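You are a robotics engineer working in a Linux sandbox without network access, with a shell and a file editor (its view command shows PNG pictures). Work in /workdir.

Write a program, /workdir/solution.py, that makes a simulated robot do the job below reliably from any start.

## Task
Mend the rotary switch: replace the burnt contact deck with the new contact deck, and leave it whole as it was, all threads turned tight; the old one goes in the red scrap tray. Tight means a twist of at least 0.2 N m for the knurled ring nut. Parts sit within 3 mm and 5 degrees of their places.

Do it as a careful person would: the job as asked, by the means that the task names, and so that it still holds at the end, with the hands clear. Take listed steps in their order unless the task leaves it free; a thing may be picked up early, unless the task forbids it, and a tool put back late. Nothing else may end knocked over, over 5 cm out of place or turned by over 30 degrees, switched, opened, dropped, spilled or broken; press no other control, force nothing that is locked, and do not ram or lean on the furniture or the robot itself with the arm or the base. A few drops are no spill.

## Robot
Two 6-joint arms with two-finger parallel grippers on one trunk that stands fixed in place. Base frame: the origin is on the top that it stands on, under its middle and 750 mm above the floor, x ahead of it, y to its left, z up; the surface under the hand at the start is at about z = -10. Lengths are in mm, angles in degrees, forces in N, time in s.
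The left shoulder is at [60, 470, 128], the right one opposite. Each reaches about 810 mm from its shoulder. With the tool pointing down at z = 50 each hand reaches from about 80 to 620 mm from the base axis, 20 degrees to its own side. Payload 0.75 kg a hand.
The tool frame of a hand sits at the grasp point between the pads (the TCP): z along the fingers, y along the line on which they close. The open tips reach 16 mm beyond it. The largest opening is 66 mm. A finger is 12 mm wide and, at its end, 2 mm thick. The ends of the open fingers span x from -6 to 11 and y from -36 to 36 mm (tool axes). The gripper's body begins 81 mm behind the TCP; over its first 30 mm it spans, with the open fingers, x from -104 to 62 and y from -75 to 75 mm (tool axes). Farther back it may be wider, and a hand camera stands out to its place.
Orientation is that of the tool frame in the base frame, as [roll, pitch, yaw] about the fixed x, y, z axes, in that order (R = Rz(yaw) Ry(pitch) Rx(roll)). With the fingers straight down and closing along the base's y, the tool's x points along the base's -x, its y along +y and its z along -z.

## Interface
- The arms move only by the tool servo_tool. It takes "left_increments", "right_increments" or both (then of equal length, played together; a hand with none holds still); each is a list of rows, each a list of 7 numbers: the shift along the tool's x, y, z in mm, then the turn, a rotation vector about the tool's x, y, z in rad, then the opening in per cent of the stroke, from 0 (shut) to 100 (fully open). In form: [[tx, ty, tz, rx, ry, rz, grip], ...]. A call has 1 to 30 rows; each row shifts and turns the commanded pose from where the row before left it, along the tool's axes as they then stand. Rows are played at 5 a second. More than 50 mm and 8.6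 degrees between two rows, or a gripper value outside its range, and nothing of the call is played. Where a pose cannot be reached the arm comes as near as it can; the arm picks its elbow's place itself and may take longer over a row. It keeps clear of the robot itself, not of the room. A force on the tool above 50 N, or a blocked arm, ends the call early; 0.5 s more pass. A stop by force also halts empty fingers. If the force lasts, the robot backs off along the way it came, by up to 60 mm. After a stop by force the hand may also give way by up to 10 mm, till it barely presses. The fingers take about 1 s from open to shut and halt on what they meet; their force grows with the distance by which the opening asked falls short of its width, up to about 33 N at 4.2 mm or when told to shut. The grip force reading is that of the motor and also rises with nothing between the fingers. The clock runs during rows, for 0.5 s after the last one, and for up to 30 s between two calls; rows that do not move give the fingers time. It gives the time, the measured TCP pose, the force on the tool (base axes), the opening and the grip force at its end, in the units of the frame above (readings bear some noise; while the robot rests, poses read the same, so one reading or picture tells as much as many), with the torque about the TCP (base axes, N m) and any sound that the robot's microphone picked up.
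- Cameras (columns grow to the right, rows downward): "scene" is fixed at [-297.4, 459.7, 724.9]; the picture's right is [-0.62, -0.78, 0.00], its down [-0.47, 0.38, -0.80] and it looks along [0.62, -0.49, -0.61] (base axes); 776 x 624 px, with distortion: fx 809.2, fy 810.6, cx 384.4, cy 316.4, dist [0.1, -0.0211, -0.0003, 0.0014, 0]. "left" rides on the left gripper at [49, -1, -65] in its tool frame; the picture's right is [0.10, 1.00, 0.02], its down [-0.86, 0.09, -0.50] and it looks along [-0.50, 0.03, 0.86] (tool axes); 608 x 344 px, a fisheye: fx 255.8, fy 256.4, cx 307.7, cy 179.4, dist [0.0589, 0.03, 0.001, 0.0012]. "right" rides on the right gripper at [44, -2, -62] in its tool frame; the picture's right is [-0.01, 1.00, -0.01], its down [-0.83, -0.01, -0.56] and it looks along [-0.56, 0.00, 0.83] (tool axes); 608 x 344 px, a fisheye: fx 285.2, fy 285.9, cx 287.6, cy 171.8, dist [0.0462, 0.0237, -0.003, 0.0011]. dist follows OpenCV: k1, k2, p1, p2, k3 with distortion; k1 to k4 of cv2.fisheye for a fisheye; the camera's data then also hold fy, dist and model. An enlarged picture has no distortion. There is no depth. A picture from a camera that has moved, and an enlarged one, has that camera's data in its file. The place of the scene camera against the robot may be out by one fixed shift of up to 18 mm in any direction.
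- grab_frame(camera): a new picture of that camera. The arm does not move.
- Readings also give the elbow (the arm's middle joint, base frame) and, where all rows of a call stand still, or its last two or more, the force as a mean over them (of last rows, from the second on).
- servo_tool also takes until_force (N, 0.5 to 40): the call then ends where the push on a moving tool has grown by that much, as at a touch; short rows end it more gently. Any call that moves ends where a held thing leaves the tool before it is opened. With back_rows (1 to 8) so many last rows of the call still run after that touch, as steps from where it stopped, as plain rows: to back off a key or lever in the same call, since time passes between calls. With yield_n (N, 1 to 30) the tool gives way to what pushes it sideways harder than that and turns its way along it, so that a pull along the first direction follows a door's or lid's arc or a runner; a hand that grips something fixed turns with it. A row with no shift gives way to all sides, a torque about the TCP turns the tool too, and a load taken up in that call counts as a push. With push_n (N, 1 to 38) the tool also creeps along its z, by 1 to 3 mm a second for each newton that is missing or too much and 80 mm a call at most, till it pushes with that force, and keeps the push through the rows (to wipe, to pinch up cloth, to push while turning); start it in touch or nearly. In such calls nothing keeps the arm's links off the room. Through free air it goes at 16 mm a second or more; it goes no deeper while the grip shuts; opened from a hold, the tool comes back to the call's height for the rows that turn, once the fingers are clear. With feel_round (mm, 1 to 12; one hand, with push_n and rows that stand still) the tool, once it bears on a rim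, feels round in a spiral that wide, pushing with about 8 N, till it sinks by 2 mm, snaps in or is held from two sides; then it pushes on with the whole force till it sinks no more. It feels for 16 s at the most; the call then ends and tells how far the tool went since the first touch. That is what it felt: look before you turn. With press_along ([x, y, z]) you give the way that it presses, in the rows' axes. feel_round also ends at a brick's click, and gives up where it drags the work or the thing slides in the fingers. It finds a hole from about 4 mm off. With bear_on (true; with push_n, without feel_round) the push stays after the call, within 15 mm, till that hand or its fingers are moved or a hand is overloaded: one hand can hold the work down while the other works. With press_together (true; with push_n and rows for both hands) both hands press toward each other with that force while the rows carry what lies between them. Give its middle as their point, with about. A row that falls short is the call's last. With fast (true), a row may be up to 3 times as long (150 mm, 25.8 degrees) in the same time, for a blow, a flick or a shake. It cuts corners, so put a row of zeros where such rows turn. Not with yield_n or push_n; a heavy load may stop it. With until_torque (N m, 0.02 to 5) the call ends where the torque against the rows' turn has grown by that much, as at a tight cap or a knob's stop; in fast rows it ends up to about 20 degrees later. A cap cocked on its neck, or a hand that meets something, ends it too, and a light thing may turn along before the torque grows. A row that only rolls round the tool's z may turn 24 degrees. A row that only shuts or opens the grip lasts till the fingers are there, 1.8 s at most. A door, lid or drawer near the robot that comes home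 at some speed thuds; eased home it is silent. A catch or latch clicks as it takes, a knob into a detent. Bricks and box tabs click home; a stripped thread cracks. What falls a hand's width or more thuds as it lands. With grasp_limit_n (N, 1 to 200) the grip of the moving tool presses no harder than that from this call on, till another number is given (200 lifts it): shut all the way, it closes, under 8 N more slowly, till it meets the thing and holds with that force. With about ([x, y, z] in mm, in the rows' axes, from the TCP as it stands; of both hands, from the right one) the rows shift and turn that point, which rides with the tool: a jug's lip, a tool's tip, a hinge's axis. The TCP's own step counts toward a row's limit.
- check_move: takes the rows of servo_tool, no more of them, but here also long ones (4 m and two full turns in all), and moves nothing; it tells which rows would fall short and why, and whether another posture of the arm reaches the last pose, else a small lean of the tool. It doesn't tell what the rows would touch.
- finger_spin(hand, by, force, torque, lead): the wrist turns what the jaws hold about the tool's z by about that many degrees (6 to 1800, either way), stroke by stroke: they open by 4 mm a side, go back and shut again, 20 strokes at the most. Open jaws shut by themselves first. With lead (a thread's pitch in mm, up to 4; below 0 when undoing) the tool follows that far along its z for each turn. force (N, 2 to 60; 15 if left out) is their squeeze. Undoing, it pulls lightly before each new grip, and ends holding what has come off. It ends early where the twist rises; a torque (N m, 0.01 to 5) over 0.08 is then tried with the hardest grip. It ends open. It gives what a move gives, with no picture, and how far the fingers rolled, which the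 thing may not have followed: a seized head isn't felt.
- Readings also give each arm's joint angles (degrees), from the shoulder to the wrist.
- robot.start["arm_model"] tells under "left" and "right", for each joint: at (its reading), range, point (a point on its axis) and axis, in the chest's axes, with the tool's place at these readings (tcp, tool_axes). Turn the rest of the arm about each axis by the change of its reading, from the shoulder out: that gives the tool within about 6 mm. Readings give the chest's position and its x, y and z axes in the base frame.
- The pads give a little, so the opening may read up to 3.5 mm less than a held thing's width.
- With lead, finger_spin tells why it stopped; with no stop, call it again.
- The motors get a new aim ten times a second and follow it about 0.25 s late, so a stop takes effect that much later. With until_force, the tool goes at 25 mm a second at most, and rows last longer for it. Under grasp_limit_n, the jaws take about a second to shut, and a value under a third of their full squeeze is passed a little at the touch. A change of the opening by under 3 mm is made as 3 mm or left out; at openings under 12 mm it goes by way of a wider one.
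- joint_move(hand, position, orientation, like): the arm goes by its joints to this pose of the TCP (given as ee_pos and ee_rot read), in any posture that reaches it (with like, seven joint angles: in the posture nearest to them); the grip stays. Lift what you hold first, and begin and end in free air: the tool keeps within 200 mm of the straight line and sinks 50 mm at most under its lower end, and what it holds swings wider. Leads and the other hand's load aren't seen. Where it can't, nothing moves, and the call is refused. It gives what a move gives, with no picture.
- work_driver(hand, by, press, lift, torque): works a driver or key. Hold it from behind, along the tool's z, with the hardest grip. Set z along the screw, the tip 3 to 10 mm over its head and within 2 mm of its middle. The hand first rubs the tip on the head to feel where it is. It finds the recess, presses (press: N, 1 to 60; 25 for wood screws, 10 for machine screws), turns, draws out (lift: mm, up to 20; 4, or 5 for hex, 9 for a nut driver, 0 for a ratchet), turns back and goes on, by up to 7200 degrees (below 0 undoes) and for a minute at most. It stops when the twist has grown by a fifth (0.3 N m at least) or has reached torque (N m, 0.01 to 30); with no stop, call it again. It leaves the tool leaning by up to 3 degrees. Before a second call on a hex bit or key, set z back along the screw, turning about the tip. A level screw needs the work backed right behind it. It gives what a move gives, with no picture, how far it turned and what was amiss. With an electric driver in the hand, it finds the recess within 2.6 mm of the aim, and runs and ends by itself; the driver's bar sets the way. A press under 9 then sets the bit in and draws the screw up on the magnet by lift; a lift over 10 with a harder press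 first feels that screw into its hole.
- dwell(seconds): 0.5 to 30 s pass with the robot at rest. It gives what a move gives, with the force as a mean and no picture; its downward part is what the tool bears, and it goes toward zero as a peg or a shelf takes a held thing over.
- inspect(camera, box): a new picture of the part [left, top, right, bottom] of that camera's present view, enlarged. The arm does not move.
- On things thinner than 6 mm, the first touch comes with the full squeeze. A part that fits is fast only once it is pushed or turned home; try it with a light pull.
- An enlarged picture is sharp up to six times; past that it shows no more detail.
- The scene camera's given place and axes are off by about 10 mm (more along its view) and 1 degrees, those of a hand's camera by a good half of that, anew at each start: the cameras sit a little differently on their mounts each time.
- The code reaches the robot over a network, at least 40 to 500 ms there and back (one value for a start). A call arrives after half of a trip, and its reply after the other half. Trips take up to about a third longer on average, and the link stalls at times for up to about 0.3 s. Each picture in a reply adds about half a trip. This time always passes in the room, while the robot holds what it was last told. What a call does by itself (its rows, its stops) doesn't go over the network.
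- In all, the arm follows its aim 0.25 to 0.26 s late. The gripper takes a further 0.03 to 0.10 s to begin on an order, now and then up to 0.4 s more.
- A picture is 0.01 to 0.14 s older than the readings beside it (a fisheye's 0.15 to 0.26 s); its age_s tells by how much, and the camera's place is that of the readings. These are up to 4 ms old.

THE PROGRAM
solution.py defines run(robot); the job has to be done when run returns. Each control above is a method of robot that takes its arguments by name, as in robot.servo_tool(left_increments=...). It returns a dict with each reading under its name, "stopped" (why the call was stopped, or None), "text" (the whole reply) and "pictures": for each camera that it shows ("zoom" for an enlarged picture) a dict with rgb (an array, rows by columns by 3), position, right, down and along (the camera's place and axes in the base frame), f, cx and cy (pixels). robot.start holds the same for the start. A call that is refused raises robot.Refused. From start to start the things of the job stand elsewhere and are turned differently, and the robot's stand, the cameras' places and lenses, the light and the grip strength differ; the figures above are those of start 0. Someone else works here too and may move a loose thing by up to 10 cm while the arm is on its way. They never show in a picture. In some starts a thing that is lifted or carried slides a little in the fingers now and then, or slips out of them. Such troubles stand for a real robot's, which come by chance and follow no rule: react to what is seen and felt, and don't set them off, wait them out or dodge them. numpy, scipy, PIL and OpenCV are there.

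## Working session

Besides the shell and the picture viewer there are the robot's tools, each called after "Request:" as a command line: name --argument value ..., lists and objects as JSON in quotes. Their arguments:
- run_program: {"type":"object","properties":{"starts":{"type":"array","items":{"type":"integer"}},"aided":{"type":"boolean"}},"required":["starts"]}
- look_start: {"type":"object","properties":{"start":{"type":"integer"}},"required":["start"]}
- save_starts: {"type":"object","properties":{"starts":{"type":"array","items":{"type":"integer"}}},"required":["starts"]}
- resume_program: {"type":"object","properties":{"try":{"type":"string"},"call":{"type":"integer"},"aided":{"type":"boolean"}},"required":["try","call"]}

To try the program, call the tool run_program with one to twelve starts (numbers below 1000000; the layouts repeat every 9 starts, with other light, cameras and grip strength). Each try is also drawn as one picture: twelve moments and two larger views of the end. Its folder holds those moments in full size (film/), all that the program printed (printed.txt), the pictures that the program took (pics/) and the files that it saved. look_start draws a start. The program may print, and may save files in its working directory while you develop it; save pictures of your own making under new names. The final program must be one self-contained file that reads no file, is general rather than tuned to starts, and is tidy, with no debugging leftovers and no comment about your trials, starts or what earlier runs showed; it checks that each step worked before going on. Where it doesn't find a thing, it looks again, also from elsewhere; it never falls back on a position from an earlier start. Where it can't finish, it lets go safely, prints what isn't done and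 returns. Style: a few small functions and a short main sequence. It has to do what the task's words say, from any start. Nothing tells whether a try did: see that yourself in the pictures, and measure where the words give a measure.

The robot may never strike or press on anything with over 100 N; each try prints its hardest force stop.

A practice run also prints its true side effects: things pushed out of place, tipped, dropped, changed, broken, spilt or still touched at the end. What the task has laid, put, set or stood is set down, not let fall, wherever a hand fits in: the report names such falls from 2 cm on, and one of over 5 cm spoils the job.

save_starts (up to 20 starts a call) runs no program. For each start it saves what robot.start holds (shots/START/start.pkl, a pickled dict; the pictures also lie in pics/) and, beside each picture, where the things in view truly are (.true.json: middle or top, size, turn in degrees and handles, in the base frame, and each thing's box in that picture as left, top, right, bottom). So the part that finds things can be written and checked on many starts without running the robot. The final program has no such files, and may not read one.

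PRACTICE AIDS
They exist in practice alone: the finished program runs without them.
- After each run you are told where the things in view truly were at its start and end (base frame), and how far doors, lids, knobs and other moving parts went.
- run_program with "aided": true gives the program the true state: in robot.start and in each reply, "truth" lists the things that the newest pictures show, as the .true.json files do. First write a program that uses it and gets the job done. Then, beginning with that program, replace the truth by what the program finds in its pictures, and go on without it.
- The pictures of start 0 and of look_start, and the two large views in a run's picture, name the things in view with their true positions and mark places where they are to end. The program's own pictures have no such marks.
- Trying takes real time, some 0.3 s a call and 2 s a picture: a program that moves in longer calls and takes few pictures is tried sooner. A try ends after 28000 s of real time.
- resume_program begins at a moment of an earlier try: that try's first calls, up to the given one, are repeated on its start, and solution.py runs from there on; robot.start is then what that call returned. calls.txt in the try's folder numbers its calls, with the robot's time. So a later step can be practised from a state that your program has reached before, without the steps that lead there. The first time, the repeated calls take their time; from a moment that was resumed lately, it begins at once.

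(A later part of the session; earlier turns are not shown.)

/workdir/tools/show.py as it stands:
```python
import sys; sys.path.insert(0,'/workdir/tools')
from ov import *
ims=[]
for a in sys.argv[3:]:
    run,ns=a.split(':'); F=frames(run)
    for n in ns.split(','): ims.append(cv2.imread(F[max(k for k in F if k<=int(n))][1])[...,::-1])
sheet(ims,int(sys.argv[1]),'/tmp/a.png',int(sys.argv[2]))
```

```bash
cd /workdir && cat src/e_arm.py src/f_bench.py
```

```text
from d_search import *


# ---------------------------------------------------------------- one arm

DOWN = pose(turn=(0, 180, 0))
TIP = shift(2, 0, 16)  # between the ends of the fingers
GAPE = 14.0  # by how much the fingers open round a part
MOVING_JOINTS = [0, 1, 3, 4, 5, 6]
DRAG = np.array([0.15, 1.0, 0.5, 0.12, 0.25, 0.2])  # degrees by which friction holds a joint back
GIVE = np.array([0.2, 0.2, 0.11, 1.0, 1.0, 1.0])  # degrees by which a joint yields to 1 N m
STRETCH = 595.0  # farthest that the wrist is sent from the shoulder
# The hand behind its fingers, as boxes that run back from a front face: x from, x to, half their width in y, z of the front.
HAND = np.array([(-20, 20, 62, -45), (-27, 27, 75, -81), (25, 66, 14, -55), (-112, -27, 23, -108)])
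HAND_CORNERS = np.array([(x, k * y, z - back) for *xs, y, z in HAND for x in xs for k in (-1, 1) for back in (0, 50, 130)])


def hanging(position, yaw=0.0, lean=0.0):
    """The tool with its fingers down, leant about the line on which they close."""
    return shift(*position) @ spin(yaw) @ DOWN @ pose(turn=(0, lean, 0))


def heading(T):
    """The yaw of the hanging tool that closes along the same line as the tool at T."""
    return np.degrees(np.arctan2(-T[0, 1], T[1, 1]))


def intrusion(points, opening):
    """How deep these points, given in the tool's frame, reach into the hand or the room that it needs."""
    x, y, z = points.T
    flare = np.clip(16 - z, 0, 45)
    fingers = (-6 - 0.36 * flare, 11 + 0.33 * flare, opening / 2 + 3 + 0.46 * flare, 16)
    boxes = (fingers, *(HAND + (-7, 7, 7, 7)))
    return max(np.min([x - x0, x1 - x, half - np.abs(y), front - z], axis=0).max() for x0, x1, half, front in boxes)


def fit_fingers(picture, width, T):
    """Refine the tool's pose T on the outline of its fingertips; gives the share of it found, and the pose."""
    tips, knuckles = finger_shape(width, -14), finger_shape(width, -45, -14)
    picture.fingers = [(knuckles, T)]
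    share, T = slide(picture, tips, T, 20)
    for reaches, roll in (((16, 10), 0.003), ((6, 4, 3), 0.5)):
        picture.fingers = [(knuckles, T)]
        share, T = fit(picture, tips, T, (10, 10, 10, 0.003, 0.003, roll), reaches=reaches)
    return share, T


class Arm:
    """An arm, with what is known of its friction and of how its readings and its camera's mount are off."""

    def __init__(self, robot, side):
        self.robot, self.side = robot, side
        model, chest = robot.start["arm_model"][side], np.array(robot.start["chest position"])
        self.zero = np.array(model["at"])[MOVING_JOINTS]
        self.pivots = np.array(model["point"])[MOVING_JOINTS] + chest
        self.axes = np.array(model["axis"])[MOVING_JOINTS]
        self.rest = pose(model["tcp"] + chest, Rotation.from_matrix(np.transpose(model["tool_axes"])).as_matrix())
        self.shoulder, self.wrist = self.pivots[1], apply(inv(self.rest), self.pivots[4])
        self.links = norm(np.diff(self.pivots[[1, 2, 4]], axis=0), axis=1)
        self.sign, self.sound = np.sign(self.shoulder[1]), ""
        self.note(robot.start)
        self.command, self.opening = self.reading, 100.0
        self.load, self.grip, self.span = None, None, 0.0
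        self.view = Picture(robot.start["pictures"][side])
        self.mount = inv(self.reading) @ self.view.place
        self.skew, self.offset = np.eye(3), np.array([0, 0, 6.0])
        self.friction = {1: [7.0], -1: [7.0]}
        self.lead = np.c_[np.zeros(6), DRAG]  # for each joint, its sag and its drag
        self.lead_doubt = np.tile(np.diag([0.15, 0.01]), (6, 1, 1))

    def note(self, reply):
        def value(name):
            return np.array(reply[f"{self.side}_{name}"], float)

        self.reading = pose(value("ee_pos"), Rotation.from_euler("xyz", value("ee_rot"), degrees=True).as_matrix())
        self.joints, self.width = value("joint angles")[MOVING_JOINTS], float(value("grip_width"))
        self.force, self.torque = value("force"), -value("wrist_torque") @ self.reading[:3, 2]
        self.sound = reply["text"].partition("heard:")[2].partition("\n")[0] or self.sound
        return reply

    @property
    def tool(self):
        """Where the tool truly is."""
        return pose(self.reading[:3, 3] + self.offset, self.skew @ self.reading[:3, :3])

    def anchor(self, seen, true):
        """Take in that a thing which the hand sees at one pose truly stands at another."""
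        tool = true @ inv(seen) @ self.tool
        self.offset, self.skew = tool[:3, 3] - self.reading[:3, 3], tool[:3, :3] @ self.reading[:3, :3].T

    def as_read(self, T):
        return pose(T[:3, 3] - self.offset, self.skew.T @ T[:3, :3])

    def forward(self, joints):
        T = np.eye(4)
        for pivot, axis, angle in zip(self.pivots, self.axes, joints - self.zero):
            T = T @ pose(pivot, axis * angle) @ pose(-pivot)
        return T @ self.rest

    def jacobian(self):
        """The tool's twist for one degree of each joint."""
        back = inv(self.forward(self.joints))
        return np.array([twist(back @ self.forward(self.joints + 0.01 * j)) for j in np.eye(6)]).T / 0.01

    def bearing(self, T):
        x, y, _ = apply(T, self.wrist) - self.shoulder
        return np.degrees(np.arctan2(y, x))

    def roll_at(self, T):
        """The turn of the last joint, anticlockwise from above, with the tool hanging at T."""
        return wrap(heading(T) - self.bearing(T))

    def contortion(self, T):
        """By how many mm and degrees the pose T lies outside the arm's easy range; under 1 within it."""
        (upper, fore), way = self.links, apply(self.as_read(T), self.wrist) - self.shoulder
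        dip = np.arccos(min(1, (way @ way + fore ** 2 - upper ** 2) / (2 * norm(way) * fore))) - np.arcsin(way[2] / norm(way))
        x, y, z = (spin(self.bearing(T)) @ pose(turn=(0, 90 + np.degrees(dip), 0)))[:3, 2] @ T[:3, :3]
        bend, plain = np.degrees(np.arccos(z)), self.roll_at(T)
        roll = max(abs(plain), abs(plain + wrap(np.degrees(np.arctan2(-y, -x)) - plain)))
        excess = (norm(way) - STRETCH, 250 - norm(way[:2]), roll - 165, 3 * (bend - 120), 0.9 * tilt_of(T @ DOWN) - bend)
        return np.maximum(excess, 0).sum() + roll / 200

    def in_reach(self, T, stretch=STRETCH):
        """T, drawn level towards the shoulder if it lies too far from it."""
        x, y, z = apply(T, self.wrist) - self.shoulder
        excess = max(0, 1 - np.sqrt(stretch ** 2 - z ** 2) / np.hypot(x, y))
        return shift(-excess * x, -excess * y) @ T

    def line(self, start, goal, stride):
        """Poses up to the goal, at most stride mm apart, turning the way that the last joint allows."""
        turn = self.roll_at(goal) + self.bearing(goal) - self.roll_at(start) - self.bearing(start)
        way, lean = goal[:3, 3] - start[:3, 3], twist(inv(spin(turn) @ start) @ goal)[3:]
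        count = int(max(norm(way) / stride, (abs(turn) + norm(lean)) / 8)) + 1
        return [pose(start[:3, 3] + k * way, (spin(k * turn) @ start @ pose(turn=k * lean))[:3, :3])
                for k in np.arange(1, count + 1) / count]

    def row(self, T):
        """The row that takes the command to T, in the finest steps that the robot takes."""
        step = twist(inv(self.command) @ self.in_reach(T, STRETCH + 7))
        way, turn = step[:3].round(1), step[3:].round(2)
        self.command = self.command @ pose(way, turn)
        self.lead_doubt += np.diag([0.1, 0.0005]) * (norm(way) + 1) / 300
        return [*way.tolist(), *np.radians(turn).tolist(), self.opening]

    def play(self, poses, **until):
        """Command these poses, one row each; False where the stop that was asked for ends them."""
        for first in range(0, len(poses), 30):
            before, rows = self.command, [self.row(T) for T in poses[first:first + 30]]
            try:
                reply = self.note(self.robot.servo_tool(**{f"{self.side}_increments": rows}, **until))
            except self.robot.Refused as refusal:
                self.command = before
                raise Setback(refusal) from refusal
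            trace(self, poses[first:first + 30], reply["stopped"])  # DEV
            if reply["stopped"] or "out of reach" in reply["text"]:
                self.command = self.reading
                if until and "asked" in str(reply["stopped"]):
                    return False
                raise Setback(reply["stopped"] or "a pose is out of reach")
            if self.load and not self.spans(self.span):
                raise Setback(f"the {self.load.name} has slipped from the fingers")
        return True

    def go(self, T, stride=25.0):
        """A long move through free air."""
        self.play(self.line(self.command, self.in_reach(self.as_read(T)), stride))

    def glide(self, T, stride=8.0, free=True):
        """A short straight move, each joint led by its sag and friction; what a free move misses corrects these."""
        goal, J, before = self.in_reach(self.as_read(T)), self.jacobian(), self.reading
        turns = np.linalg.solve(J, twist(inv(before) @ goal))
        ways = np.c_[np.ones(6), np.sign(turns) * (np.abs(turns) > 0.2 * DRAG)]
        lead = untwist(J @ (self.lead * ways).sum(axis=1))
        self.play(self.line(self.command, before @ lead, 25) + self.line(before @ lead, goal @ lead, stride))
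        miss, ending = (np.linalg.solve(self.jacobian(), twist(inv(T) @ goal)) for T in (self.reading, before))
        steady = np.abs(ending - turns) < 0.8 * np.abs(turns) + 0.05
        telling = free & steady & ((np.abs(turns - miss) > 0.1 * DRAG) | (np.abs(miss) > 0.3 * DRAG))
        spread = (self.lead_doubt * ways[:, None]).sum(axis=2)
        gain = spread * (telling / ((spread * ways).sum(axis=1) + 0.03))[:, None]
        self.lead = np.clip(self.lead + gain * miss[:, None], (-2.5, 0), 2.5)
        self.lead_doubt += np.diag([0.005, 0]) - gain[:, :, None] * spread[:, None]
        log('     glide', turns, 'miss', twist(inv(self.reading) @ goal), miss, 'lead', self.lead.T.ravel())

    def reach(self, T, within=1.0):
        """Glide to T, and again while the tool is farther off than within mm."""
        for _ in range(5):
            if norm(twist(inv(self.tool) @ T) * (1, 1, 0.7, 0.6, 0.6, 0.6)) < within:
                return
            self.glide(T)

    def creep(self, height, force):
        """Go straight down or up to a height in small steps; False where more than force N holds the tool back."""
        way, J = np.sign(height - self.tool[2, 3]), self.jacobian()
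        turns = np.linalg.solve(J, np.r_[self.reading[2, :3] * way, 0, 0, 0])
        lead = self.lead[:, 0] + self.lead[:, 1] * np.sign(turns) * (np.abs(turns) > 0.15 * np.abs(turns).max())
        self.play(self.line(self.command, self.reading @ untwist(J @ lead), 4))
        while way * (height - self.tool[2, 3]) > 0:
            before = self.tool[2, 3]
            self.play([shift(z=2 * way) @ self.command])
            moved, push = way * (self.tool[2, 3] - before), -way * self.force[2]
            log('     creep', self.tool[:3, 3], self.force, np.median(self.friction[way][-15:]))
            if push > min(np.median(self.friction[way][-15:]) + force + 4 * (moved > 0.6), 40):
                return False
            if moved > 1.4:
                self.friction[way].append(push)
        return True

    def press(self, force):
        """Push straight down, ever harder up to force N, and ease off again; tells whether something has snapped home."""
        loads = -np.degrees(self.reading[2, :3] @ self.jacobian()[:3]) / 1000
        base, joints = self.reading @ inv(self.forward(self.joints)), self.joints + self.lead[:, 0]
        pushes = [base @ self.forward(joints + GIVE * loads * newtons) for newtons in range(10, 2 * force, 3)]
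        for T in pushes:
            if "snap" in self.sound or self.force[2] > force:
                break
            self.play([T])
        self.play(self.line(self.command, pushes[0], 12))
        return "snap" in self.sound

    def rise(self, mm):
        self.play(self.line(self.command, shift(z=mm) @ self.command, 6))

    def wiggle(self, drift):
        """Rock the hand a little about its wrist as it drifts sideways, so that a hole which bears on a rim slips over it."""
        wrist, T = pose(self.wrist), pose(drift) @ self.command
        leans = [(*spin(60 * i)[:2, 0] * min(1, (i + 1) / 6), 1.5 * np.sin(1.7 * i)) for i in range(13)]
        self.play([T @ wrist @ pose(turn=lean) @ inv(wrist) for lean in leans] + [T])

    def roll(self, degrees, stride=23.0, **until):
        """Turn the last joint alone, anticlockwise from above."""
        count = int(abs(degrees) / stride) + 1
        return self.play([self.command @ spin(-degrees * (i + 1) / count) for i in range(count)], **until)

    def open_to(self, mm):
        self.opening = float(np.clip(mm / 0.66, 0, 100))
        self.play([self.command])

    def spans(self, mm):
        """Whether the fingers stand as far apart as they do on a thing of this width."""
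        return abs(self.width - mm + 1) < 4

    def look(self, wide=False):
        """A picture from the hand at rest: the whole view, or its middle enlarged."""
        self.note(self.robot.dwell(seconds=0.5))
        if wide:
            data = self.robot.grab_frame(camera=self.side)["pictures"][self.side]
        else:
            middle = int(self.view.project(apply(self.view.place @ inv(self.mount), (0, 0, 30)))[0])
            half = int(self.view.size[1]) // 2
            data = self.robot.inspect(camera=self.side, box=[middle - half, 0, middle + half, half * 3 // 2])["pictures"]["zoom"]
        keep(self, data)  # DEV
        held = [(self.load.shape, self.tool @ self.grip)] if self.load else []
        return Picture(data, self.tool @ self.mount, self.view.backdrop, [(finger_shape(self.width), self.tool), *held])

    def calibrate(self):
        """Learn the table's colour, and the camera's mount from how it sees the fingers; tells whether they showed clearly."""
        self.view = self.look(wide=True)
        bare_table(self.view)
        self.open_to(36)
        picture = self.look()
        picture.soft = np.minimum(picture.soft.max(axis=-1, keepdims=True) / picture.backdrop.max(), 1.5) * picture.backdrop
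        guesses = [pose(picture.place[:3, 2] * depth) @ self.tool for depth in range(-24, 25, 6)]
        share, T = best(fit_fingers(picture, self.width, T) for T in guesses)
        log('mount', share, twist(inv(self.mount) @ inv(T) @ picture.place))
        self.mount = inv(T) @ picture.place
        self.open_to(66)
        return share > 0.72
from e_arm import *


# ---------------------------------------------------------------- what stands where

class Thing:
    """A loose thing. Its underside is at seat when it is home on the spindle, and first meets the spindle at entry.

    To be fitted, it is gripped from above, the hand at one of the yaws and the fingertips hold mm over its underside.
    Any other grip goes for its core, so high up its axis. The rests are the turns with which it may lie on the table.
    Turned by the first of its periods it is as before, and by the second its outline is.
    """

    def __init__(self, name, solids, seat=0.0, entry=0.0, hold=0.0, core=0.0, rests=(), yaws=(0, 180), periods=(360, 180)):
        self.name, self.solids, self.seat, self.entry, self.hold, self.core = name, solids, seat, entry, hold, core
        self.rests = [pose(turn=turn) for turn in ((0, 0, 0), *rests)]
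        self.yaws, (self.period, self.outline_period) = yaws, periods
        self.place, self.lost_at, self.fallen = None, None, False
        self.resize(1)

    def resize(self, factor):
        self.solids = placed(self.solids, np.diag([factor, factor, factor, 1]))
        self.shape = Shape(self.solids)
        self.outline, self.seat, self.entry = self.shape.outline(), self.seat * factor, self.entry * factor

    def grasp(self, yaw):
        """The tool's pose in the thing's frame, for fitting it."""
        return hanging((0, 0, self.hold), yaw) @ inv(TIP)

    def lying(self, spot, prop=0):
        """Poses in which it may lie with its middle over this spot: on any face, or on a broad one and propped up."""
        rests = self.rests if not prop else [pose(turn=spin(way)[:3, 0] * prop) @ rest for way in range(0, 360, 90)
                                             for rest in (self.rests[0], self.rests[-1])]
        return [pose(spot) @ self.shape.grounded(spin(yaw) @ rest @ pose(-self.shape.middle))
                for rest in rests for yaw in range(0, 360 if tilt_of(rest) else self.period, 24)]


def span_of(part, grip):
    """A part's width between the fingers."""
    _, y, z = apply(grip, part.outline).T
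    return np.ptp(y[z < max(TIP[2, 3], z.min() + 5)])


class Bench:
    """The arms and all that is known of the table, whose top is at z = 0."""

    def __init__(self, robot):
        self.arms = [Arm(robot, "left"), Arm(robot, "right")]
        self.body, self.tray = Thing("switch", body_solids()), Thing("scrap tray", tray_solids(), periods=(180, 180))
        self.burnt = Thing("burnt deck", burnt_solids(), 48.63, 82.4, 3.5, 7.4, SLAB_RESTS)
        self.deck = Thing("new deck", deck_solids(), 48.63, 82.4, 3.5, 7.4, SLAB_RESTS)
        self.plate = Thing("scale plate", plate_solids(), 63.6, 82.4, 0, 4, SLAB_RESTS, periods=(360, 90))
        self.nut = Thing("ring nut", nut_solids(), 72.2, 82.4, 0, 5.3, NUT_RESTS, (90,), (1, 1))
        self.knob = Thing("knob", knob_solids(), 82.82, 94.2, 17.5, 20, KNOB_RESTS, (90, 270), (360, 360))
        self.things = [self.tray, self.burnt, self.deck, self.plate, self.nut, self.knob]
        self.stack = dict.fromkeys((self.burnt, self.plate, self.nut, self.knob))  # poses on the switch, from the bottom up
        self.switch, self.scale, self.worker = pose(), 1.0, None
        self.post = Shape(post_solids()).outline()
        self.map_table(np.ones(GRID.shape[:2], bool))
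        self.resize(1.03)

    def resize(self, factor):
        self.scale *= factor
        for thing in (self.body, *self.things[1:]):
            thing.resize(factor)
        self.stack = {part: shift(z=part.seat) for part in self.stack}

    def switch_shape(self, without=None):
        """The switch with the parts that are on it now."""
        parts = [placed(part.solids, T) for part, T in self.stack.items() if part is not without]
        return Shape(sum(parts, self.body.solids))

    def other(self, arm):
        return self.arms[arm is self.arms[0]]

    def map_table(self, bare):
        """Note where the table is bare, and how far each cell lies inside what is large: such a thing leans back at its front."""
        _, patches = cv2.connectedComponents(cv2.medianBlur(bare.astype(np.uint8), 3))
        self.bare = (patches > 0) & (np.bincount(patches.ravel())[patches] > 400)
        spread = np.where(norm(GRID - self.switch[:3, 3], axis=-1) < 100, 70, 105)
        large = ~self.bare & (distances(distances(~self.bare) < 70) < spread)
        self.beyond = distances(large) - distances(~large)
        front = np.gradient(cv2.GaussianBlur(self.beyond, (0, 0), 2), CELL, axis=0) > 0.7
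        self.flank = ~front * np.maximum(0, self.beyond + 20)

    def lying(self, without):
        return [thing for thing in self.things if thing.place is not None and thing not in (without, *self.stack)]

    def scene(self, without):
        """The shapes and poses of the switch and of what lies on the table."""
        return [(self.switch_shape(without), self.switch), *((thing.shape, thing.place) for thing in self.lying(without))]

    def obstacles(self, without):
        """Points on the robot's post, the switch and what lies on the table."""
        fitted = [self.body.outline, *(apply(T, part.outline) for part, T in self.stack.items())]
        return np.concatenate([self.post, *(apply(thing.place, thing.outline) for thing in self.lying(without)),
                               *(apply(self.switch, points) for points in fitted if without not in self.stack)])

    def strain(self, arm, T, part, place):
        """How ill it suits an arm to hold a part at this place with the tool at T: 1 at most where it is in reach and clear."""
        corners, floor = apply(T, HAND_CORNERS), apply(place, part.outline)[:, 2].min()
        into_large = (self.beyond[cells(corners)] - corners[:, 2] / 2).max()
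        depth = max(intrusion(apply(inv(T), self.obstacles(part)), span_of(part, inv(T) @ place) + GAPE),
                    into_large, floor - corners[:, 2].min(), corners[:, 0].max() - FAR)
        nearness = np.interp(into_large, (-40, -15, 0), (0, 0.5, 3)) + self.flank[cells(corners)].max() / 10
        contortion = max(arm.contortion(T), arm.contortion(T @ shift(z=-55)))
        return np.interp(depth, (-10, 0, 500), (0, 0.4, 1000)) + nearness + contortion


# ---------------------------------------------------------------- moving about

SCANS = ((-15, 25, 65, 105), (150, 85, 45, 5, -50, -100))  # yaws of the hands for a first look round, and for a second


def cruise_to(bench, arm, T):
    """A long move to T, bent round the front of what is large."""
    way = np.array(arm.line(arm.tool, T, 10))
    depths = bench.beyond[cells(way[:, :3, 3])]
    excess = depths - max(depths[0], depths[-1], -50)
    if excess.max() > 15:
        arm.go(shift(x=-excess.max()) @ way[excess.argmax()])
    arm.go(T)


def travel(bench, arm, T):
    """Move over everything on the table to T, with the tool hanging on the way."""
    hang = apply(arm.grip, arm.load.outline)[:, 2].max() if arm.load else 0
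    cruise = max(114 * bench.scale + max(hang, 38), T[2, 3])
    if norm((T - arm.tool)[:2, 3]) > 12 or abs(arm.roll_at(T) - arm.roll_at(arm.tool)) > 20:
        if arm.tool[2, 3] < cruise - 5 or tilt_of(arm.tool @ DOWN) > 10:
            arm.glide(hanging((*arm.tool[:2, 3], cruise), heading(arm.tool)), 15)
        cruise_to(bench, arm, hanging((*T[:2, 3], cruise), heading(T)))
    arm.glide(T, 15)


def home(arm, yaw=20):
    return hanging((250, 270 * arm.sign, 215), -yaw * arm.sign)


def retire(bench, arm):
    if norm((home(arm) - arm.tool)[:3, 3]) > 30:
        travel(bench, arm, home(arm))


def scan(bench, yaws):
    """Wide pictures all over the table, from hands that turn on the spot."""
    for arm in bench.arms:
        retire(bench, arm)
    for arm in bench.arms:
        for yaw in yaws:
            arm.go(home(arm, yaw))
            yield arm, arm.look(wide=True)
```

```bash
cd /workdir && cat solution.py; cat src/devtools.py; cat tools/sum.sh tools/flow.sh tools/seg.sh; tools/sum.sh 051
```

```text
import sys; sys.path.insert(0,'/workdir/src')
import i_job, devtools, numpy as np
def run(robot):
    devtools.DROP.update(p=0.10,left=4,rng=np.random.default_rng(int(abs(sum(robot.start['left_ee_pos']))*100)+0),parts=None)
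    i_job.run(robot)
import pickle, numpy as np
np.set_printoptions(precision=2,suppress=True,linewidth=250)
STATE=dict(n=0,t=0,bench=None)
import os
OUT=open('log.txt','a',buffering=1) if os.path.exists('solution.py') and os.getcwd()!='/workdir' else None
def log(*w): print(*[round(float(x),2) if isinstance(x,(float,np.floating)) else x for x in w],file=OUT)
def keep(arm,data):
    b=STATE['bench']; meta={k:v for k,v in data.items() if k!='rgb'}
    d=dict(meta=meta,tool=arm.tool,mount=arm.mount,reading=arm.reading,width=arm.width,backdrop=arm.view.backdrop,side=arm.side,load=arm.load and arm.load.name,grip=getattr(arm,'grip',None))
    if b is not None: d.update(S=b.switch,s=b.scale,stack=[p.name for p in b.stack],places={p.name:p.place for p in b.things})
    pickle.dump(d,open(f"{STATE['n']:04d}.pkl",'wb'))
DROP=dict(p=0,left=0,rng=None,parts=None)
MOVE=dict(p=0,rng=None)
def misplace(bench,part):
    if part in bench.stack or not MOVE['p'] or MOVE['rng'].random()>MOVE['p']: return
    a,r=MOVE['rng'].uniform(0,6.283),MOVE['rng'].uniform(40,100); P=part.place.copy(); P[:2,3]+=(r*np.cos(a),r*np.sin(a))
    if np.linalg.norm((P-bench.switch)[:2,3])<110 or np.linalg.norm(P[:2,3])<140 or bench.beyond[tuple(np.round((P[:2,3]-(-60,-520))/4).astype(int))]>-60: return
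    part.place=P; log('DEV misplace',part.name,r)
def sabotage(k):
    b=STATE['bench']
    if not DROP['left'] or b is None: return
    side='right' if 'right_increments' in k else 'left'; arm=b.arms[side=='right']; rows=k[side+'_increments']
    if arm.load is None or arm.load in b.stack or arm.opening>0 or (DROP['parts'] and arm.load.name not in DROP['parts']): return
    way=sum(np.linalg.norm(r[:3]) for r in rows)
    if way>15 and DROP['rng'].random()<DROP['p']:
        i=DROP['rng'].integers(len(rows)); DROP['left']-=1; log('DEV drop',arm.load.name,i,len(rows))
        for r in rows[i:]: r[6]=min(100,(arm.span+9)/0.66)
        if len(rows)<30: rows.append([0,0,0,0,0,0,rows[-1][6]])
class Log:
    def __init__(s,r): s.r=r; s.start=r.start; s.Refused=r.Refused
    def __getattr__(s,name):
        if name.startswith('__'): raise AttributeError(name)
        def call(**k):
            if name=='servo_tool': sabotage(k)
            r=getattr(s.r,name)(**k); STATE['n']+=1; n=STATE['n']
            if name=='servo_tool':
                a='right' if 'right_increments' in k else 'left'
                extra=[l for l in r['text'].split('\n') if not l.startswith(('left_','right_','left joints','right joints','chest','time')) and 'so far' not in l[:40]]
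                log(f"      #{n} {a[0]} t{r['time']} n{len(k[a+'_increments'])}",r[a+'_ee_pos'],r[a+'_ee_rot'],'F',r[a+'_force'],'M',r[a+'_wrist_torque'],'w',r[a+'_grip_width'],*extra)
            elif name in('inspect','grab_frame'):
                log(f'      #{n} picture',*[f"{t['name'].split()[-1][:4] if 'burnt' not in t['name'] else 'burnt'}{t['centre']}{t['yaw']}/{t.get('tilt')}" for t in r.get('truth',[]) if isinstance(t,dict) and 'centre' in t and 'leaf' not in t['name']])
            return r
        return call
import sys
def trace(arm,poses,stopped):
    f=sys._getframe(2)
    with open('trace.bin','ab') as o: pickle.dump(dict(n=STATE['n'],side=arm.side,poses=np.array(poses),reading=arm.reading,joints=arm.joints,force=arm.force,stopped=stopped,load=arm.load and arm.load.name,by=f.f_code.co_name,by2=f.f_back.f_code.co_name,by3=f.f_back.f_back.f_code.co_name,width=arm.width),o)

def save(bench):
    robots=[a.robot for a in bench.arms]
    for a in bench.arms: a.robot=None; a.view.soft=a.view.soft[:1,:1]
    pickle.dump(bench,open(f"state_{STATE['n']}.bin",'wb'))
    for a,r in zip(bench.arms,robots): a.robot=r
def restore(robot,run,n):
    bench=pickle.load(open(f'/workdir/runs/{run}/state_{n}.bin','rb')); robot=Log(robot); STATE.update(n=n,bench=bench)
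    for a in bench.arms: a.robot=robot; a.sound=getattr(a,"sound","")
    import f_bench
    class R: start=pickle.load(open('/workdir/shots/0/start.pkl','rb'))
    fresh=f_bench.Bench(R); fresh.resize(bench.scale/fresh.scale)
    for old,new in zip([bench.body,*bench.things],[fresh.body,*fresh.things]):
        old.__dict__.update({k:v for k,v in new.__dict__.items() if k not in('place','lost_at')})
    bench.map_table(bench.bare)
    return bench
#!/bin/bash
# setbacks and retries of a run number
for d in $(ls -dv /workdir/runs/$1_start*); do echo "== $(basename $d) $(grep -a '^worker' $d/log.txt | cut -d' ' -f2) s$(grep -a '^measure' $d/log.txt | cut -d' ' -f2) m$(grep -a '^mount' $d/log.txt | cut -d' ' -f2 | tr '\n' ' ')$(grep -a '^  tight' $d/log.txt) tries $(grep -ac '^  try' $d/log.txt) snap $(grep -a 'heard: snap' $d/log.txt | sed 's/.*F \[[^,]*,[^,]*, \([^]]*\)\].*/\1/')"; awk '/^STEP/{s=$0} /^      #/{n=$1} /^(SETBACK|LOST)/{print n, substr(s,6), "|", substr($0,1,110)}' $d/log.txt; done
#!/bin/bash
# short flow of a run from call a to b
awk -v a=${2:-0} -v b=${3:-99999} '/^      #/{n=substr($1,2)+0} n>=a&&n<=b&&/^(pick|STEP|put_down|SETB|LOST|lead|DEV|  (gripped|seen|spindle|print|held|touched|try|down))/{print n, $0}' /workdir/runs/$1/log.txt | grep -vE "${4:-NOTHING}" | sed -E 's/ +/ /g; s/\[ /[/g; s/([0-9]\.[0-9])[0-9]( |\])/\1\2/2g' | cut -c1-140
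#!/bin/bash
# log of a run between two call numbers; 4th arg: extra filter-out regex
awk -v a=$2 -v b=$3 '/^      #/{n=substr($1,2)+0} n>=a&&n<=b' /workdir/runs/$1/log.txt | grep -vE "${4:-NOTHING}" | sed -E 's/ +/ /g; s/, /,/g; s/\[ /[/g' | cut -c1-${5:-200}
== 051_start120 left s1.01 m0.99 1.0   tight 0.47 0.05 0.36 tries 4 snap 17.0
#121 take_off knob | SETBACK the knob has slipped from the fingers
#121 take_off knob | LOST knob [ 239.71  149.85  148.03  -89.36 -155.53   -0.6 ]
#228 take_off ring nut | SETBACK the ring nut has slipped from the fingers
#228 take_off ring nut | LOST ring nut [277.22 162.02  45.1   89.13 155.52  -1.01]
#270 take_off scale plate | SETBACK the scale plate has slipped from the fingers
#270 take_off scale plate | LOST scale plate [194.24 197.32  42.54 109.39 142.4   -0.2 ]
#374 put_on new deck | SETBACK the new deck has slipped from the fingers
#377 put_on new deck | LOST new deck [198.59  19.97 153.8  -23.67 177.97  -0.34]
#662 put_on knob | SETBACK the knob calls for another grasp
#676 put_on knob | SETBACK the knob calls for another grasp
== 051_start121 left s1.06 m0.97 1.0   tight 0.52 0.06 0.36 tries 4 snap 12.5
#265 take_off scale plate | SETBACK the scale plate has slipped from the fingers
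#265 take_off scale plate | LOST scale plate [239.21  92.46 159.68 111.3  141.46   0.2 ]
#390 scrap burnt deck | SETBACK the burnt deck has slipped from the fingers
#393 scrap burnt deck | LOST burnt deck [ 370.86 -168.08   52.07    1.59 -179.48   -0.85]
#425 scrap burnt deck | SETBACK the burnt deck has slipped from the fingers
#428 scrap burnt deck | LOST burnt deck [ 369.46 -171.48   41.77    1.12 -179.68    2.  ]
#470 scrap burnt deck | SETBACK the burnt deck has slipped from the fingers
#473 scrap burnt deck | LOST burnt deck [ 365.46 -170.98   44.07    0.04 -179.36    2.07]
#800 put_on knob | SETBACK the knob is not where it was
== 051_start122 left s1.03 m0.95 0.99   tight 0.41 0.03 0.36 tries 4 snap 12.5
#260 take_off scale plate | SETBACK the scale plate has slipped from the fingers
#260 take_off scale plate | LOST scale plate [301.14  70.09 121.24 122.92 131.32  -0.17]
#301 take_off scale plate | SETBACK the scale plate has slipped from the fingers
#301 take_off scale plate | LOST scale plate [217.49 222.56  40.32  89.54 155.82  -0.39]
#340 scrap burnt deck | SETBACK the burnt deck has slipped from the fingers
#340 scrap burnt deck | LOST burnt deck [301.69  70.09 126.43 122.65 131.38   0.05]
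#375 scrap burnt deck | SETBACK the burnt deck has slipped from the fingers
#375 scrap burnt deck | LOST burnt deck [300.71  67.75 131.11 121.79 131.02   1.55]
#492 put_on new deck | SETBACK the new deck is not where it was
== 051_start123 left s0.98 m1.0 0.99   tight 0.52 0.05 0.36 tries 4 snap 23.4
#358 put_on new deck | SETBACK the new deck has slipped from the fingers
#361 put_on new deck | LOST new deck [ 198.7  -132.06   41.57 -137.24  115.54   -0.01]
#392 put_on new deck | SETBACK the new deck has slipped from the fingers
#395 put_on new deck | LOST new deck [ 201.3  -127.06  151.07 -136.84  116.85   -0.1 ]
#456 put_on new deck | SETBACK the new deck is not where it was
#647 screw_on ring nut | SETBACK the ring nut has slipped from the fingers
#647 screw_on ring nut | LOST ring nut [168.51 139.   151.16 108.62 143.35   0.07]
#712 screw_on ring nut | SETBACK the ring nut has slipped from the fingers
#712 screw_on ring nut | LOST ring nut [309.82  12.62  89.08  17.72 178.99  -0.39]
== 051_start124 left s1.0 m0.99 0.99  tries 0 snap 
#234 take_off ring nut | SETBACK the ring nut has slipped from the fingers
#234 take_off ring nut | LOST ring nut [328.72  19.84 159.94 101.94 147.94  -0.17]
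#368 scrap burnt deck | SETBACK the burnt deck has slipped from the fingers
#371 scrap burnt deck | LOST burnt deck [ 372.85 -235.21  157.66   22.55  178.39    1.04]
#474 put_on new deck | SETBACK the new deck has slipped from the fingers
#474 put_on new deck | LOST new deck [ 328.48   19.36  104.7  -136.92 -116.49    0.03]
#575 put_on new deck | SETBACK the new deck is not where it was
#650 put_on new deck | SETBACK the new deck is not where it was
#725 put_on new deck | SETBACK the new deck is not where it was
#799 put_on new deck | SETBACK the new deck is not where it was
#874 put_on new deck | SETBACK the new deck is not where it was
#948 put_on new deck | SETBACK the new deck is not where it was
#1022 put_on new deck | SETBACK the new deck is not where it was
#1096 put_on new deck | SETBACK the new deck is not where it was
#1170 put_on new deck | SETBACK the new deck is not where it was
== 051_start125 left s0.99 m0.94 0.99   tight 0.55 0.06 0.36 tries 3 snap 15.4
#347 scrap burnt deck | SETBACK the burnt deck has slipped from the fingers
#350 scrap burnt deck | LOST burnt deck [ 412.97 -154.28   48.5     3.39 -179.41   -0.71]
#523 put_on scale plate | SETBACK the scale plate has slipped from the fingers
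#523 put_on scale plate | LOST scale plate [295.48 302.99 151.12  70.25 165.43  -0.22]
#576 put_on scale plate | SETBACK the scale plate has slipped from the fingers
#576 put_on scale plate | LOST scale plate [ 293.13   82.25  103.46 -123.9  -130.52    0.6 ]
== 051_start126 left s1.02 m0.94 0.99  tries 0 snap 
#285 scrap burnt deck | SETBACK the switch doesn't look as it should
#302 scrap burnt deck | SETBACK the fingers missed the burnt deck
#319 scrap burnt deck | SETBACK the fingers missed the burnt deck
#336 scrap burnt deck | SETBACK the fingers missed the burnt deck
#353 scrap burnt deck | SETBACK the fingers missed the burnt deck
#371 scrap burnt deck | SETBACK the fingers missed the burnt deck
#388 scrap burnt deck | SETBACK the fingers missed the burnt deck
#405 scrap burnt deck | SETBACK the fingers missed the burnt deck
#423 scrap burnt deck | SETBACK the fingers missed the burnt deck
#436 scrap burnt deck | SETBACK the switch doesn't look as it should
== 051_start127 left s0.99 m0.98 1.0   tight 0.47 0.06 0.36 tries 4 snap 27.4
#272 take_off scale plate | SETBACK the scale plate has slipped from the fingers
#272 take_off scale plate | LOST scale plate [ 373.    246.96  146.99  -69.28 -164.88   -0.35]
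#464 put_on scale plate | SETBACK the scale plate calls for another grasp
#540 put_on scale plate | SETBACK the scale plate has slipped from the fingers
#540 put_on scale plate | LOST scale plate [365.72 243.27 151.98 127.26 126.6   -0.91]
#568 put_on scale plate | SETBACK the scale plate calls for another grasp
#608 put_on scale plate | SETBACK the scale plate has slipped from the fingers
#608 put_on scale plate | LOST scale plate [372.8  254.64  55.77 101.03 100.72 -41.6 ]
#630 put_on scale plate | SETBACK the scale plate calls for another grasp
== 051_start128 right s1.01 m1.0 0.99  tries 1 snap 
#377 put_on new deck | SETBACK the new deck has slipped from the fingers
#380 put_on new deck | LOST new deck [ 311.68  -19.55  133.26 -110.72  141.56   -0.07]
#550 put_on new deck | SETBACK the new deck has slipped from the fingers
#553 put_on new deck | LOST new deck [ 181.26  -24.32   49.93  -32.64 -129.8   -10.75]
#732 put_on scale plate | SETBACK the scale plate has slipped from the fingers
#735 put_on scale plate | LOST scale plate [ 311.79  -19.51  107.21 -110.71  141.2     0.43]
#743 put_on scale plate | SETBACK the switch doesn't look as it should
#753 put_on scale plate | SETBACK the switch doesn't look as it should
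#763 put_on scale plate | SETBACK the switch doesn't look as it should
#773 put_on scale plate | SETBACK the switch doesn't look as it should
#783 put_on scale plate | SETBACK the switch doesn't look as it should
#793 put_on scale plate | SETBACK the switch doesn't look as it should
#803 put_on scale plate | SETBACK the switch doesn't look as it should
#813 put_on scale plate | SETBACK the switch doesn't look as it should
#823 put_on scale plate | SETBACK the switch doesn't look as it should
```

```bash
cd /workdir && tools/flow.sh 051_start126 225 305; echo; tools/seg.sh 051_start126 240 285 "glide|creep" 190 | head -90
```

```text
234 touched at [-2.38 1.6 -1.5 0.3 -0.1 -0.3 ]
237 STEP take_off scale plate
237 pick left scale plate -0.0 0.0 0.19 [302.3 106.7 65.1 0. 0. -82.3]
252 gripped 54.6 55.34 [-0.5 0.5 -1.4 -0.1 -0.0 -0.1]
262 held scale plate 0.94 moved [-0.0 -0.1 0.0 0.1 -0.1 0.0] in tool [1.4 -0.1 14.5] w 54.6
262 put_down left scale plate [336.01 248.0 0.0 0.1 -0.0 -44.9] 0.18
267 held scale plate 0.97 moved [0.0 -0. -0.1 0.0 -0.4 0.0] in tool [1.4 -0.1 14.6] w 54.6
276 touched at [-2.38 -1.0 2.4 -0.0 -0.2 -0.1]
279 STEP scrap burnt deck
279 pick left burnt deck -0.0 0.0 0.19 [302.3 106.7 49.8 0. 0. -82.3]
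285 SETBACK the switch doesn't look as it should
285 STEP scrap burnt deck
291 pick left burnt deck -0.0 0.0 0.19 [302.3 106.7 49.8 0. 0. -82.3]
302 gripped 53.7 45.67 [0.2 0.2 0.7 0.0 0.1 0.0]
302 SETBACK the fingers missed the burnt deck
302 STEP scrap burnt deck

 #240 l t426.4 n6 [300.2,106.6,146.8] [179.1,0.2,97.2] F [-9.8,14.5,-5.1] M [-0.24,-0.11,0.01] w 66.0
 #241 l t428.0 n4 [300.6,106.2,114.6] [-179.9,-0.1,97.1] F [1.4,-3.0,6.4] M [0.25,0.1,-0.02] w 66.0
 #243 picture deck[193.0,-26.0,-2.0]-24.0/0 plat[300.0,106.0,60.0]-82.0/0 nut[167.0,144.0,-4.0]-69.0/0 knob[250.0,236.0,3.0]-135.0/0 burnt[300.0,106.0,48.0]-82.0/0 tray[287.0,-186.0,1.0]-86.
 switch 0.83 [0.25 -0.37 -0.52 0.09 0.78 -0.01]
 #244 l t431.5 n3 [301.2,104.3,91.4] [179.5,-0.9,97.1] F [2.1,-3.0,5.9] M [0.2,0.22,-0.01] w 66.0
 #246 picture deck[193.0,-26.0,-2.0]-24.0/0 plat[300.0,106.0,60.0]-82.0/0 nut[167.0,144.0,-4.0]-69.0/0 knob[250.0,236.0,3.0]-135.0/0 burnt[300.0,106.0,48.0]-82.0/0 tray[287.0,-186.0,1.0]-86.
 switch 0.85 [-0.28 -0. 0.32 0.04 -0.02 -0.02]
 #247 l t434.6 n2 [301.6,103.9,86.0] [179.5,-1.0,97.1] F [2.3,-2.7,5.8] M [0.18,0.25,-0.02] w 66.0
 #248 l t435.7 n1 [301.7,103.9,85.9] [179.5,-1.0,97.1] F [2.5,-1.3,6.3] M [0.23,0.24,0.02] w 66.0
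 #249 l t437.2 n3 [301.7,103.8,72.9] [179.5,-0.9,97.0] F [1.8,-2.3,5.5] M [0.19,0.24,0.04] w 66.0
 #250 l t438.3 n1 [301.7,103.8,72.8] [179.5,-0.9,97.0] F [2.2,-2.7,5.4] M [0.26,0.26,0.0] w 66.0
 #251 l t439.5 n1 [301.4,104.4,70.2] [179.5,-1.0,97.0] F [1.5,-2.5,6.1] M [0.23,0.24,0.01] w 66.0
 #252 l t441.3 n1 [300.9,104.4,69.0] [179.5,-0.9,97.0] F [1.1,-2.3,6.3] M [0.26,0.14,0.04] w 54.6
 gripped 54.6 55.34 [-0.55 0.57 -1.44 -0.17 -0.04 -0.15]
 #253 l t443.4 n6 [301.0,104.6,69.5] [179.5,-0.9,97.0] F [6.0,-10.2,-3.5] M [0.24,0.21,0.03] w 54.6
 #254 l t444.5 n1 [301.1,104.7,71.1] [179.5,-0.8,97.0] F [3.3,-4.3,-7.8] M [-0.28,-0.09,0.01] w 54.6
 #255 l t445.6 n1 [300.9,105.2,71.9] [179.5,-0.9,97.0] F [2.8,-3.8,-8.5] M [-0.24,-0.18,-0.01] w 54.6
 #256 l t446.7 n1 [301.0,105.2,72.4] [179.5,-0.9,97.0] F [2.0,-2.6,-12.0] M [-0.42,-0.19,-0.01] w 54.6
 #257 l t447.7 n1 [301.0,105.1,74.1] [179.5,-0.9,97.0] F [1.7,-1.7,-11.4] M [-0.28,-0.21,-0.02] w 54.6
 #258 l t448.8 n1 [300.8,105.1,76.0] [179.4,-1.0,97.0] F [1.2,-2.2,-11.7] M [-0.33,-0.16,-0.01] w 54.6
 #259 l t449.8 n1 [300.8,105.1,77.0] [179.5,-1.0,97.0] F [2.7,-2.5,-11.6] M [-0.36,-0.15,-0.01] w 54.6
 #260 l t451.9 n6 [300.8,105.0,110.5] [179.5,-1.2,97.1] F [0.0,1.4,-9.5] M [-0.22,-0.18,-0.01] w 54.6
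 #262 picture deck[193.0,-26.0,-2.0]-24.0/0 plat[299.0,107.0,102.0]-82.0/0 nut[167.0,144.0,-4.0]-69.0/0 knob[250.0,236.0,3.0]-135.0/0 burnt[300.0,106.0,48.0]-82.0/0 tray[287.0,-186.0,1.0]-86
 held scale plate 0.94 moved [-0.02 -0.14 0.04 0.18 -0.11 0.05] in tool [1.48 -0.14 14.52] w 54.6
put_down left scale plate [336.01 248.01 0.09 0.17 -0.07 -44.95] 0.18
 #263 l t456.1 n4 [300.4,105.7,143.3] [179.5,-1.3,97.2] F [0.1,1.5,-8.4] M [-0.27,-0.09,0.01] w 54.6
 #264 l t458.3 n6 [336.6,243.1,138.8] [179.2,-1.0,134.1] F [12.6,-11.0,1.1] M [0.17,0.25,-0.02] w 54.6
 #265 l t460.9 n9 [337.4,244.5,29.8] [179.3,-0.3,134.4] F [1.4,-2.5,6.0] M [0.17,0.22,-0.01] w 54.6
 #267 picture deck[193.0,-26.0,-2.0]-24.0/0 plat[335.0,245.0,20.0]-45.0/0 nut[167.0,144.0,-4.0]-69.0/0 knob[250.0,236.0,3.0]-135.0/0 burnt[300.0,106.0,48.0]-82.0/0 tray[287.0,-186.0,1.0]-86.
 held scale plate 0.97 moved [0.03 -0. -0.15 0.09 -0.4 0.01] in tool [1.44 -0.14 14.67] w 54.6
 #268 l t464.5 n3 [334.0,247.3,18.0] [179.0,-0.6,134.3] F [0.4,1.7,3.9] M [-0.11,-0.13,0.0] w 54.6
 #269 l t465.6 n1 [333.1,247.8,17.0] [179.0,-0.9,134.4] F [1.9,-1.1,5.2] M [0.07,0.12,0.01] w 54.6
 #270 l t466.7 n1 [333.0,247.6,14.7] [179.0,-0.7,134.4] F [3.1,-3.3,5.7] M [0.2,0.18,-0.02] w 54.6
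 #271 l t467.7 n1 [333.1,247.4,13.4] [179.0,-0.5,134.4] F [1.5,-1.8,6.3] M [0.25,0.19,-0.02] w 54.6
 #272 l t468.8 n1 [333.4,247.2,12.0] [179.0,-0.5,134.4] F [1.8,-1.8,6.1] M [0.24,0.19,-0.05] w 54.6
 #273 l t469.8 n1 [332.9,247.6,9.8] [179.0,-0.6,134.4] F [1.7,-2.2,5.3] M [0.22,0.2,-0.02] w 54.6
 #274 l t470.9 n1 [333.4,247.2,7.6] [179.0,-0.5,134.4] F [2.6,-1.5,5.9] M [0.28,0.19,-0.02] w 54.6
 #275 l t472.0 n1 [333.7,247.1,6.5] [179.0,-0.5,134.3] F [1.7,-0.4,10.7] M [0.17,0.3,-0.09] w 54.6
 #276 l t473.0 n1 [333.7,247.1,6.4] [179.1,-0.5,134.3] F [3.3,-3.4,15.9] M [0.04,0.57,-0.09] w 54.6
 touched at [-2.38 -1.09 2.4 -0.07 -0.29 -0.19]
 #277 l t474.3 n2 [333.6,247.1,6.4] [179.1,-0.5,134.4] F [3.9,-2.2,2.0] M [-0.08,0.25,-0.02] w 54.6
 #278 l t476.4 n1 [337.1,250.6,6.8] [178.5,-0.4,134.6] F [7.0,1.5,3.6] M [-0.05,0.39,0.12] w 64.5
 #279 l t478.5 n6 [336.6,250.5,42.8] [178.6,-0.2,134.7] F [0.0,0.8,-9.1] M [-0.25,-0.23,-0.01] w 65.7
STEP scrap burnt deck
pick left burnt deck -0.0 0.0 0.19 [302.31 106.79 49.84 0. 0. -82.35]
 #280 l t479.6 n1 [336.7,250.5,43.1] [178.6,-0.2,134.7] F [0.2,1.1,-10.2] M [-0.25,-0.19,0.0] w 65.7
 #281 l t482.0 n8 [338.1,250.4,144.0] [178.8,-0.3,134.8] F [-1.7,-0.6,-9.3] M [-0.1,-0.24,-0.04] w 65.7
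 #282 l t484.4 n7 [301.4,107.4,147.4] [179.1,-0.4,97.6] F [-8.9,15.1,-5.6] M [-0.19,-0.19,0.02] w 65.7
 #283 l t486.1 n4 [301.8,103.9,106.7] [179.0,-0.9,97.3] F [0.7,-2.8,6.5] M [0.28,0.08,0.04] w 65.7
 #285 picture deck[193.0,-26.0,-2.0]-24.0/0 plat[295.0,110.0,96.0]-71.0/0 nut[167.0,144.0,-4.0]-69.0/0 knob[250.0,236.0,3.0]-135.0/0 burnt[300.0,106.0,48.0]-82.0/0 tray[287.0,-186.0,1.0]-86.
 switch 0.28 [0.32 0.01 0.25 -0.39 -0.9 0.02]
SETBACK the switch doesn't look as it should
STEP scrap burnt deck
```

```bash
cd /workdir && python tools/show.py 3 520 051_start126:267,285,290 ; ls runs/051_start126/pics | sed -n '20,60p' | tr '\n' ' '; cat runs/051_start126/printed.txt | head -30; tools/seg.sh 051_start126 285 302 "glide|creep" 190 | head -50
```

```text
031_left.png 035_left.json 035_left.png 039_right.json 039_right.png 043_right.json 043_right.png 047_right.json 047_right.png 051_right.json 051_right.png 056_zoom.json 056_zoom.png 060_zoom.json 060_zoom.png 064_zoom.json 064_zoom.png 067_zoom.json 067_zoom.png 071_zoom.json 071_zoom.png 075_zoom.json 075_zoom.png 077_zoom.json 077_zoom.png 086_zoom.json 086_zoom.png 093_left.json 093_left.png 097_left.json 097_left.png 100_left.json 100_left.png 104_left.json 104_left.png 107_right.json 107_right.png 111_right.json 111_right.png 114_right.json 114_right.png Setback in trying to scrap the burnt deck: the switch doesn't look as it should.
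Setback in trying to scrap the burnt deck: the fingers missed the burnt deck.
Setback in trying to scrap the burnt deck: the fingers missed the burnt deck.
Setback in trying to scrap the burnt deck: the fingers missed the burnt deck.
Setback in trying to scrap the burnt deck: the fingers missed the burnt deck.
Setback in trying to scrap the burnt deck: the fingers missed the burnt deck.
Setback in trying to scrap the burnt deck: the fingers missed the burnt deck.
Setback in trying to scrap the burnt deck: the fingers missed the burnt deck.
Setback in trying to scrap the burnt deck: the fingers missed the burnt deck.
Setback in trying to scrap the burnt deck: the switch doesn't look as it should.
Stopped: every try to scrap the burnt deck has failed. Still to do: scrap the burnt deck, put on the new deck, put on the scale plate, screw on the ring nut, put on the knob.
 #285 picture deck[193.0,-26.0,-2.0]-24.0/0 plat[295.0,110.0,96.0]-71.0/0 nut[167.0,144.0,-4.0]-69.0/0 knob[250.0,236.0,3.0]-135.0/0 burnt[300.0,106.0,48.0]-82.0/0 tray[287.0,-186.0,1.0]-86.
 switch 0.28 [0.32 0.01 0.25 -0.39 -0.9 0.02]
SETBACK the switch doesn't look as it should
STEP scrap burnt deck
 #287 l t491.1 n1 [301.8,103.8,106.3] [179.0,-0.9,97.3] F [1.6,-2.0,5.8] M [0.29,0.09,0.06] w 65.7
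 #288 l t493.3 n7 [301.8,104.1,139.4] [179.4,-1.0,97.4] F [-1.3,0.9,-8.9] M [-0.17,-0.26,0.01] w 65.7
 #290 r t496.3 n1 [245.6,-271.5,208.6] [179.0,0.1,166.5] F [-2.7,-1.9,0.3] M [-0.14,-0.03,0.03] w 66.0
 #291 r t497.6 n2 [245.5,-269.7,206.8] [179.4,-0.2,166.4] F [-6.9,-9.0,-6.1] M [0.12,0.07,-0.01] w 66.0
pick left burnt deck -0.0 0.0 0.19 [302.31 106.79 49.84 0. 0. -82.35]
 #292 l t498.6 n1 [301.8,104.1,139.5] [179.4,-1.0,97.4] F [-0.2,-0.5,-9.2] M [-0.23,-0.29,0.04] w 65.7
 #293 l t500.2 n4 [301.8,103.9,106.7] [179.5,-1.2,97.1] F [1.7,-2.2,6.3] M [0.22,0.14,0.03] w 65.7
 #295 picture deck[193.0,-26.0,-2.0]-24.0/0 plat[295.0,108.0,96.0]-77.0/2 nut[167.0,144.0,-4.0]-69.0/0 knob[250.0,236.0,3.0]-135.0/0 burnt[300.0,106.0,48.0]-82.0/0 tray[287.0,-186.0,1.0]-86.
 switch 0.38 [0.13 -0.07 -0.59 0.08 0.21 0.04]
 #296 l t503.8 n3 [301.4,104.5,82.3] [179.0,-1.0,97.2] F [2.7,-2.5,5.7] M [0.18,0.21,0.02] w 65.7
 #298 picture deck[193.0,-26.0,-2.0]-24.0/0 plat[300.0,106.0,63.0]-73.0/9 nut[167.0,144.0,-4.0]-69.0/0 knob[250.0,236.0,3.0]-135.0/0 burnt[300.0,106.0,48.0]-82.0/0 tray[287.0,-186.0,1.0]-86.
 switch 0.34 [-0.18 0.35 0.38 -0.29 -0.54 -0.13]
 #299 l t507.2 n2 [300.8,104.7,78.4] [179.6,-0.4,97.1] F [1.0,-2.9,5.8] M [0.27,0.08,0.01] w 65.7
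 #300 l t508.5 n1 [300.9,104.6,77.3] [179.6,-0.5,97.1] F [-0.3,1.2,3.5] M [-0.23,-0.09,0.06] w 59.7
 #301 l t510.2 n4 [301.9,104.4,60.0] [179.6,-0.3,97.2] F [1.9,-2.7,6.1] M [0.27,0.2,0.04] w 59.7
 #302 l t512.0 n1 [301.8,104.2,59.1] [179.5,-0.4,97.1] F [1.6,-3.4,12.4] M [0.27,0.49,0.04] w 53.7
 gripped 53.7 45.67 [0.26 0.28 0.7 0.03 0.14 0.05]
SETBACK the fingers missed the burnt deck
STEP scrap burnt deck
```

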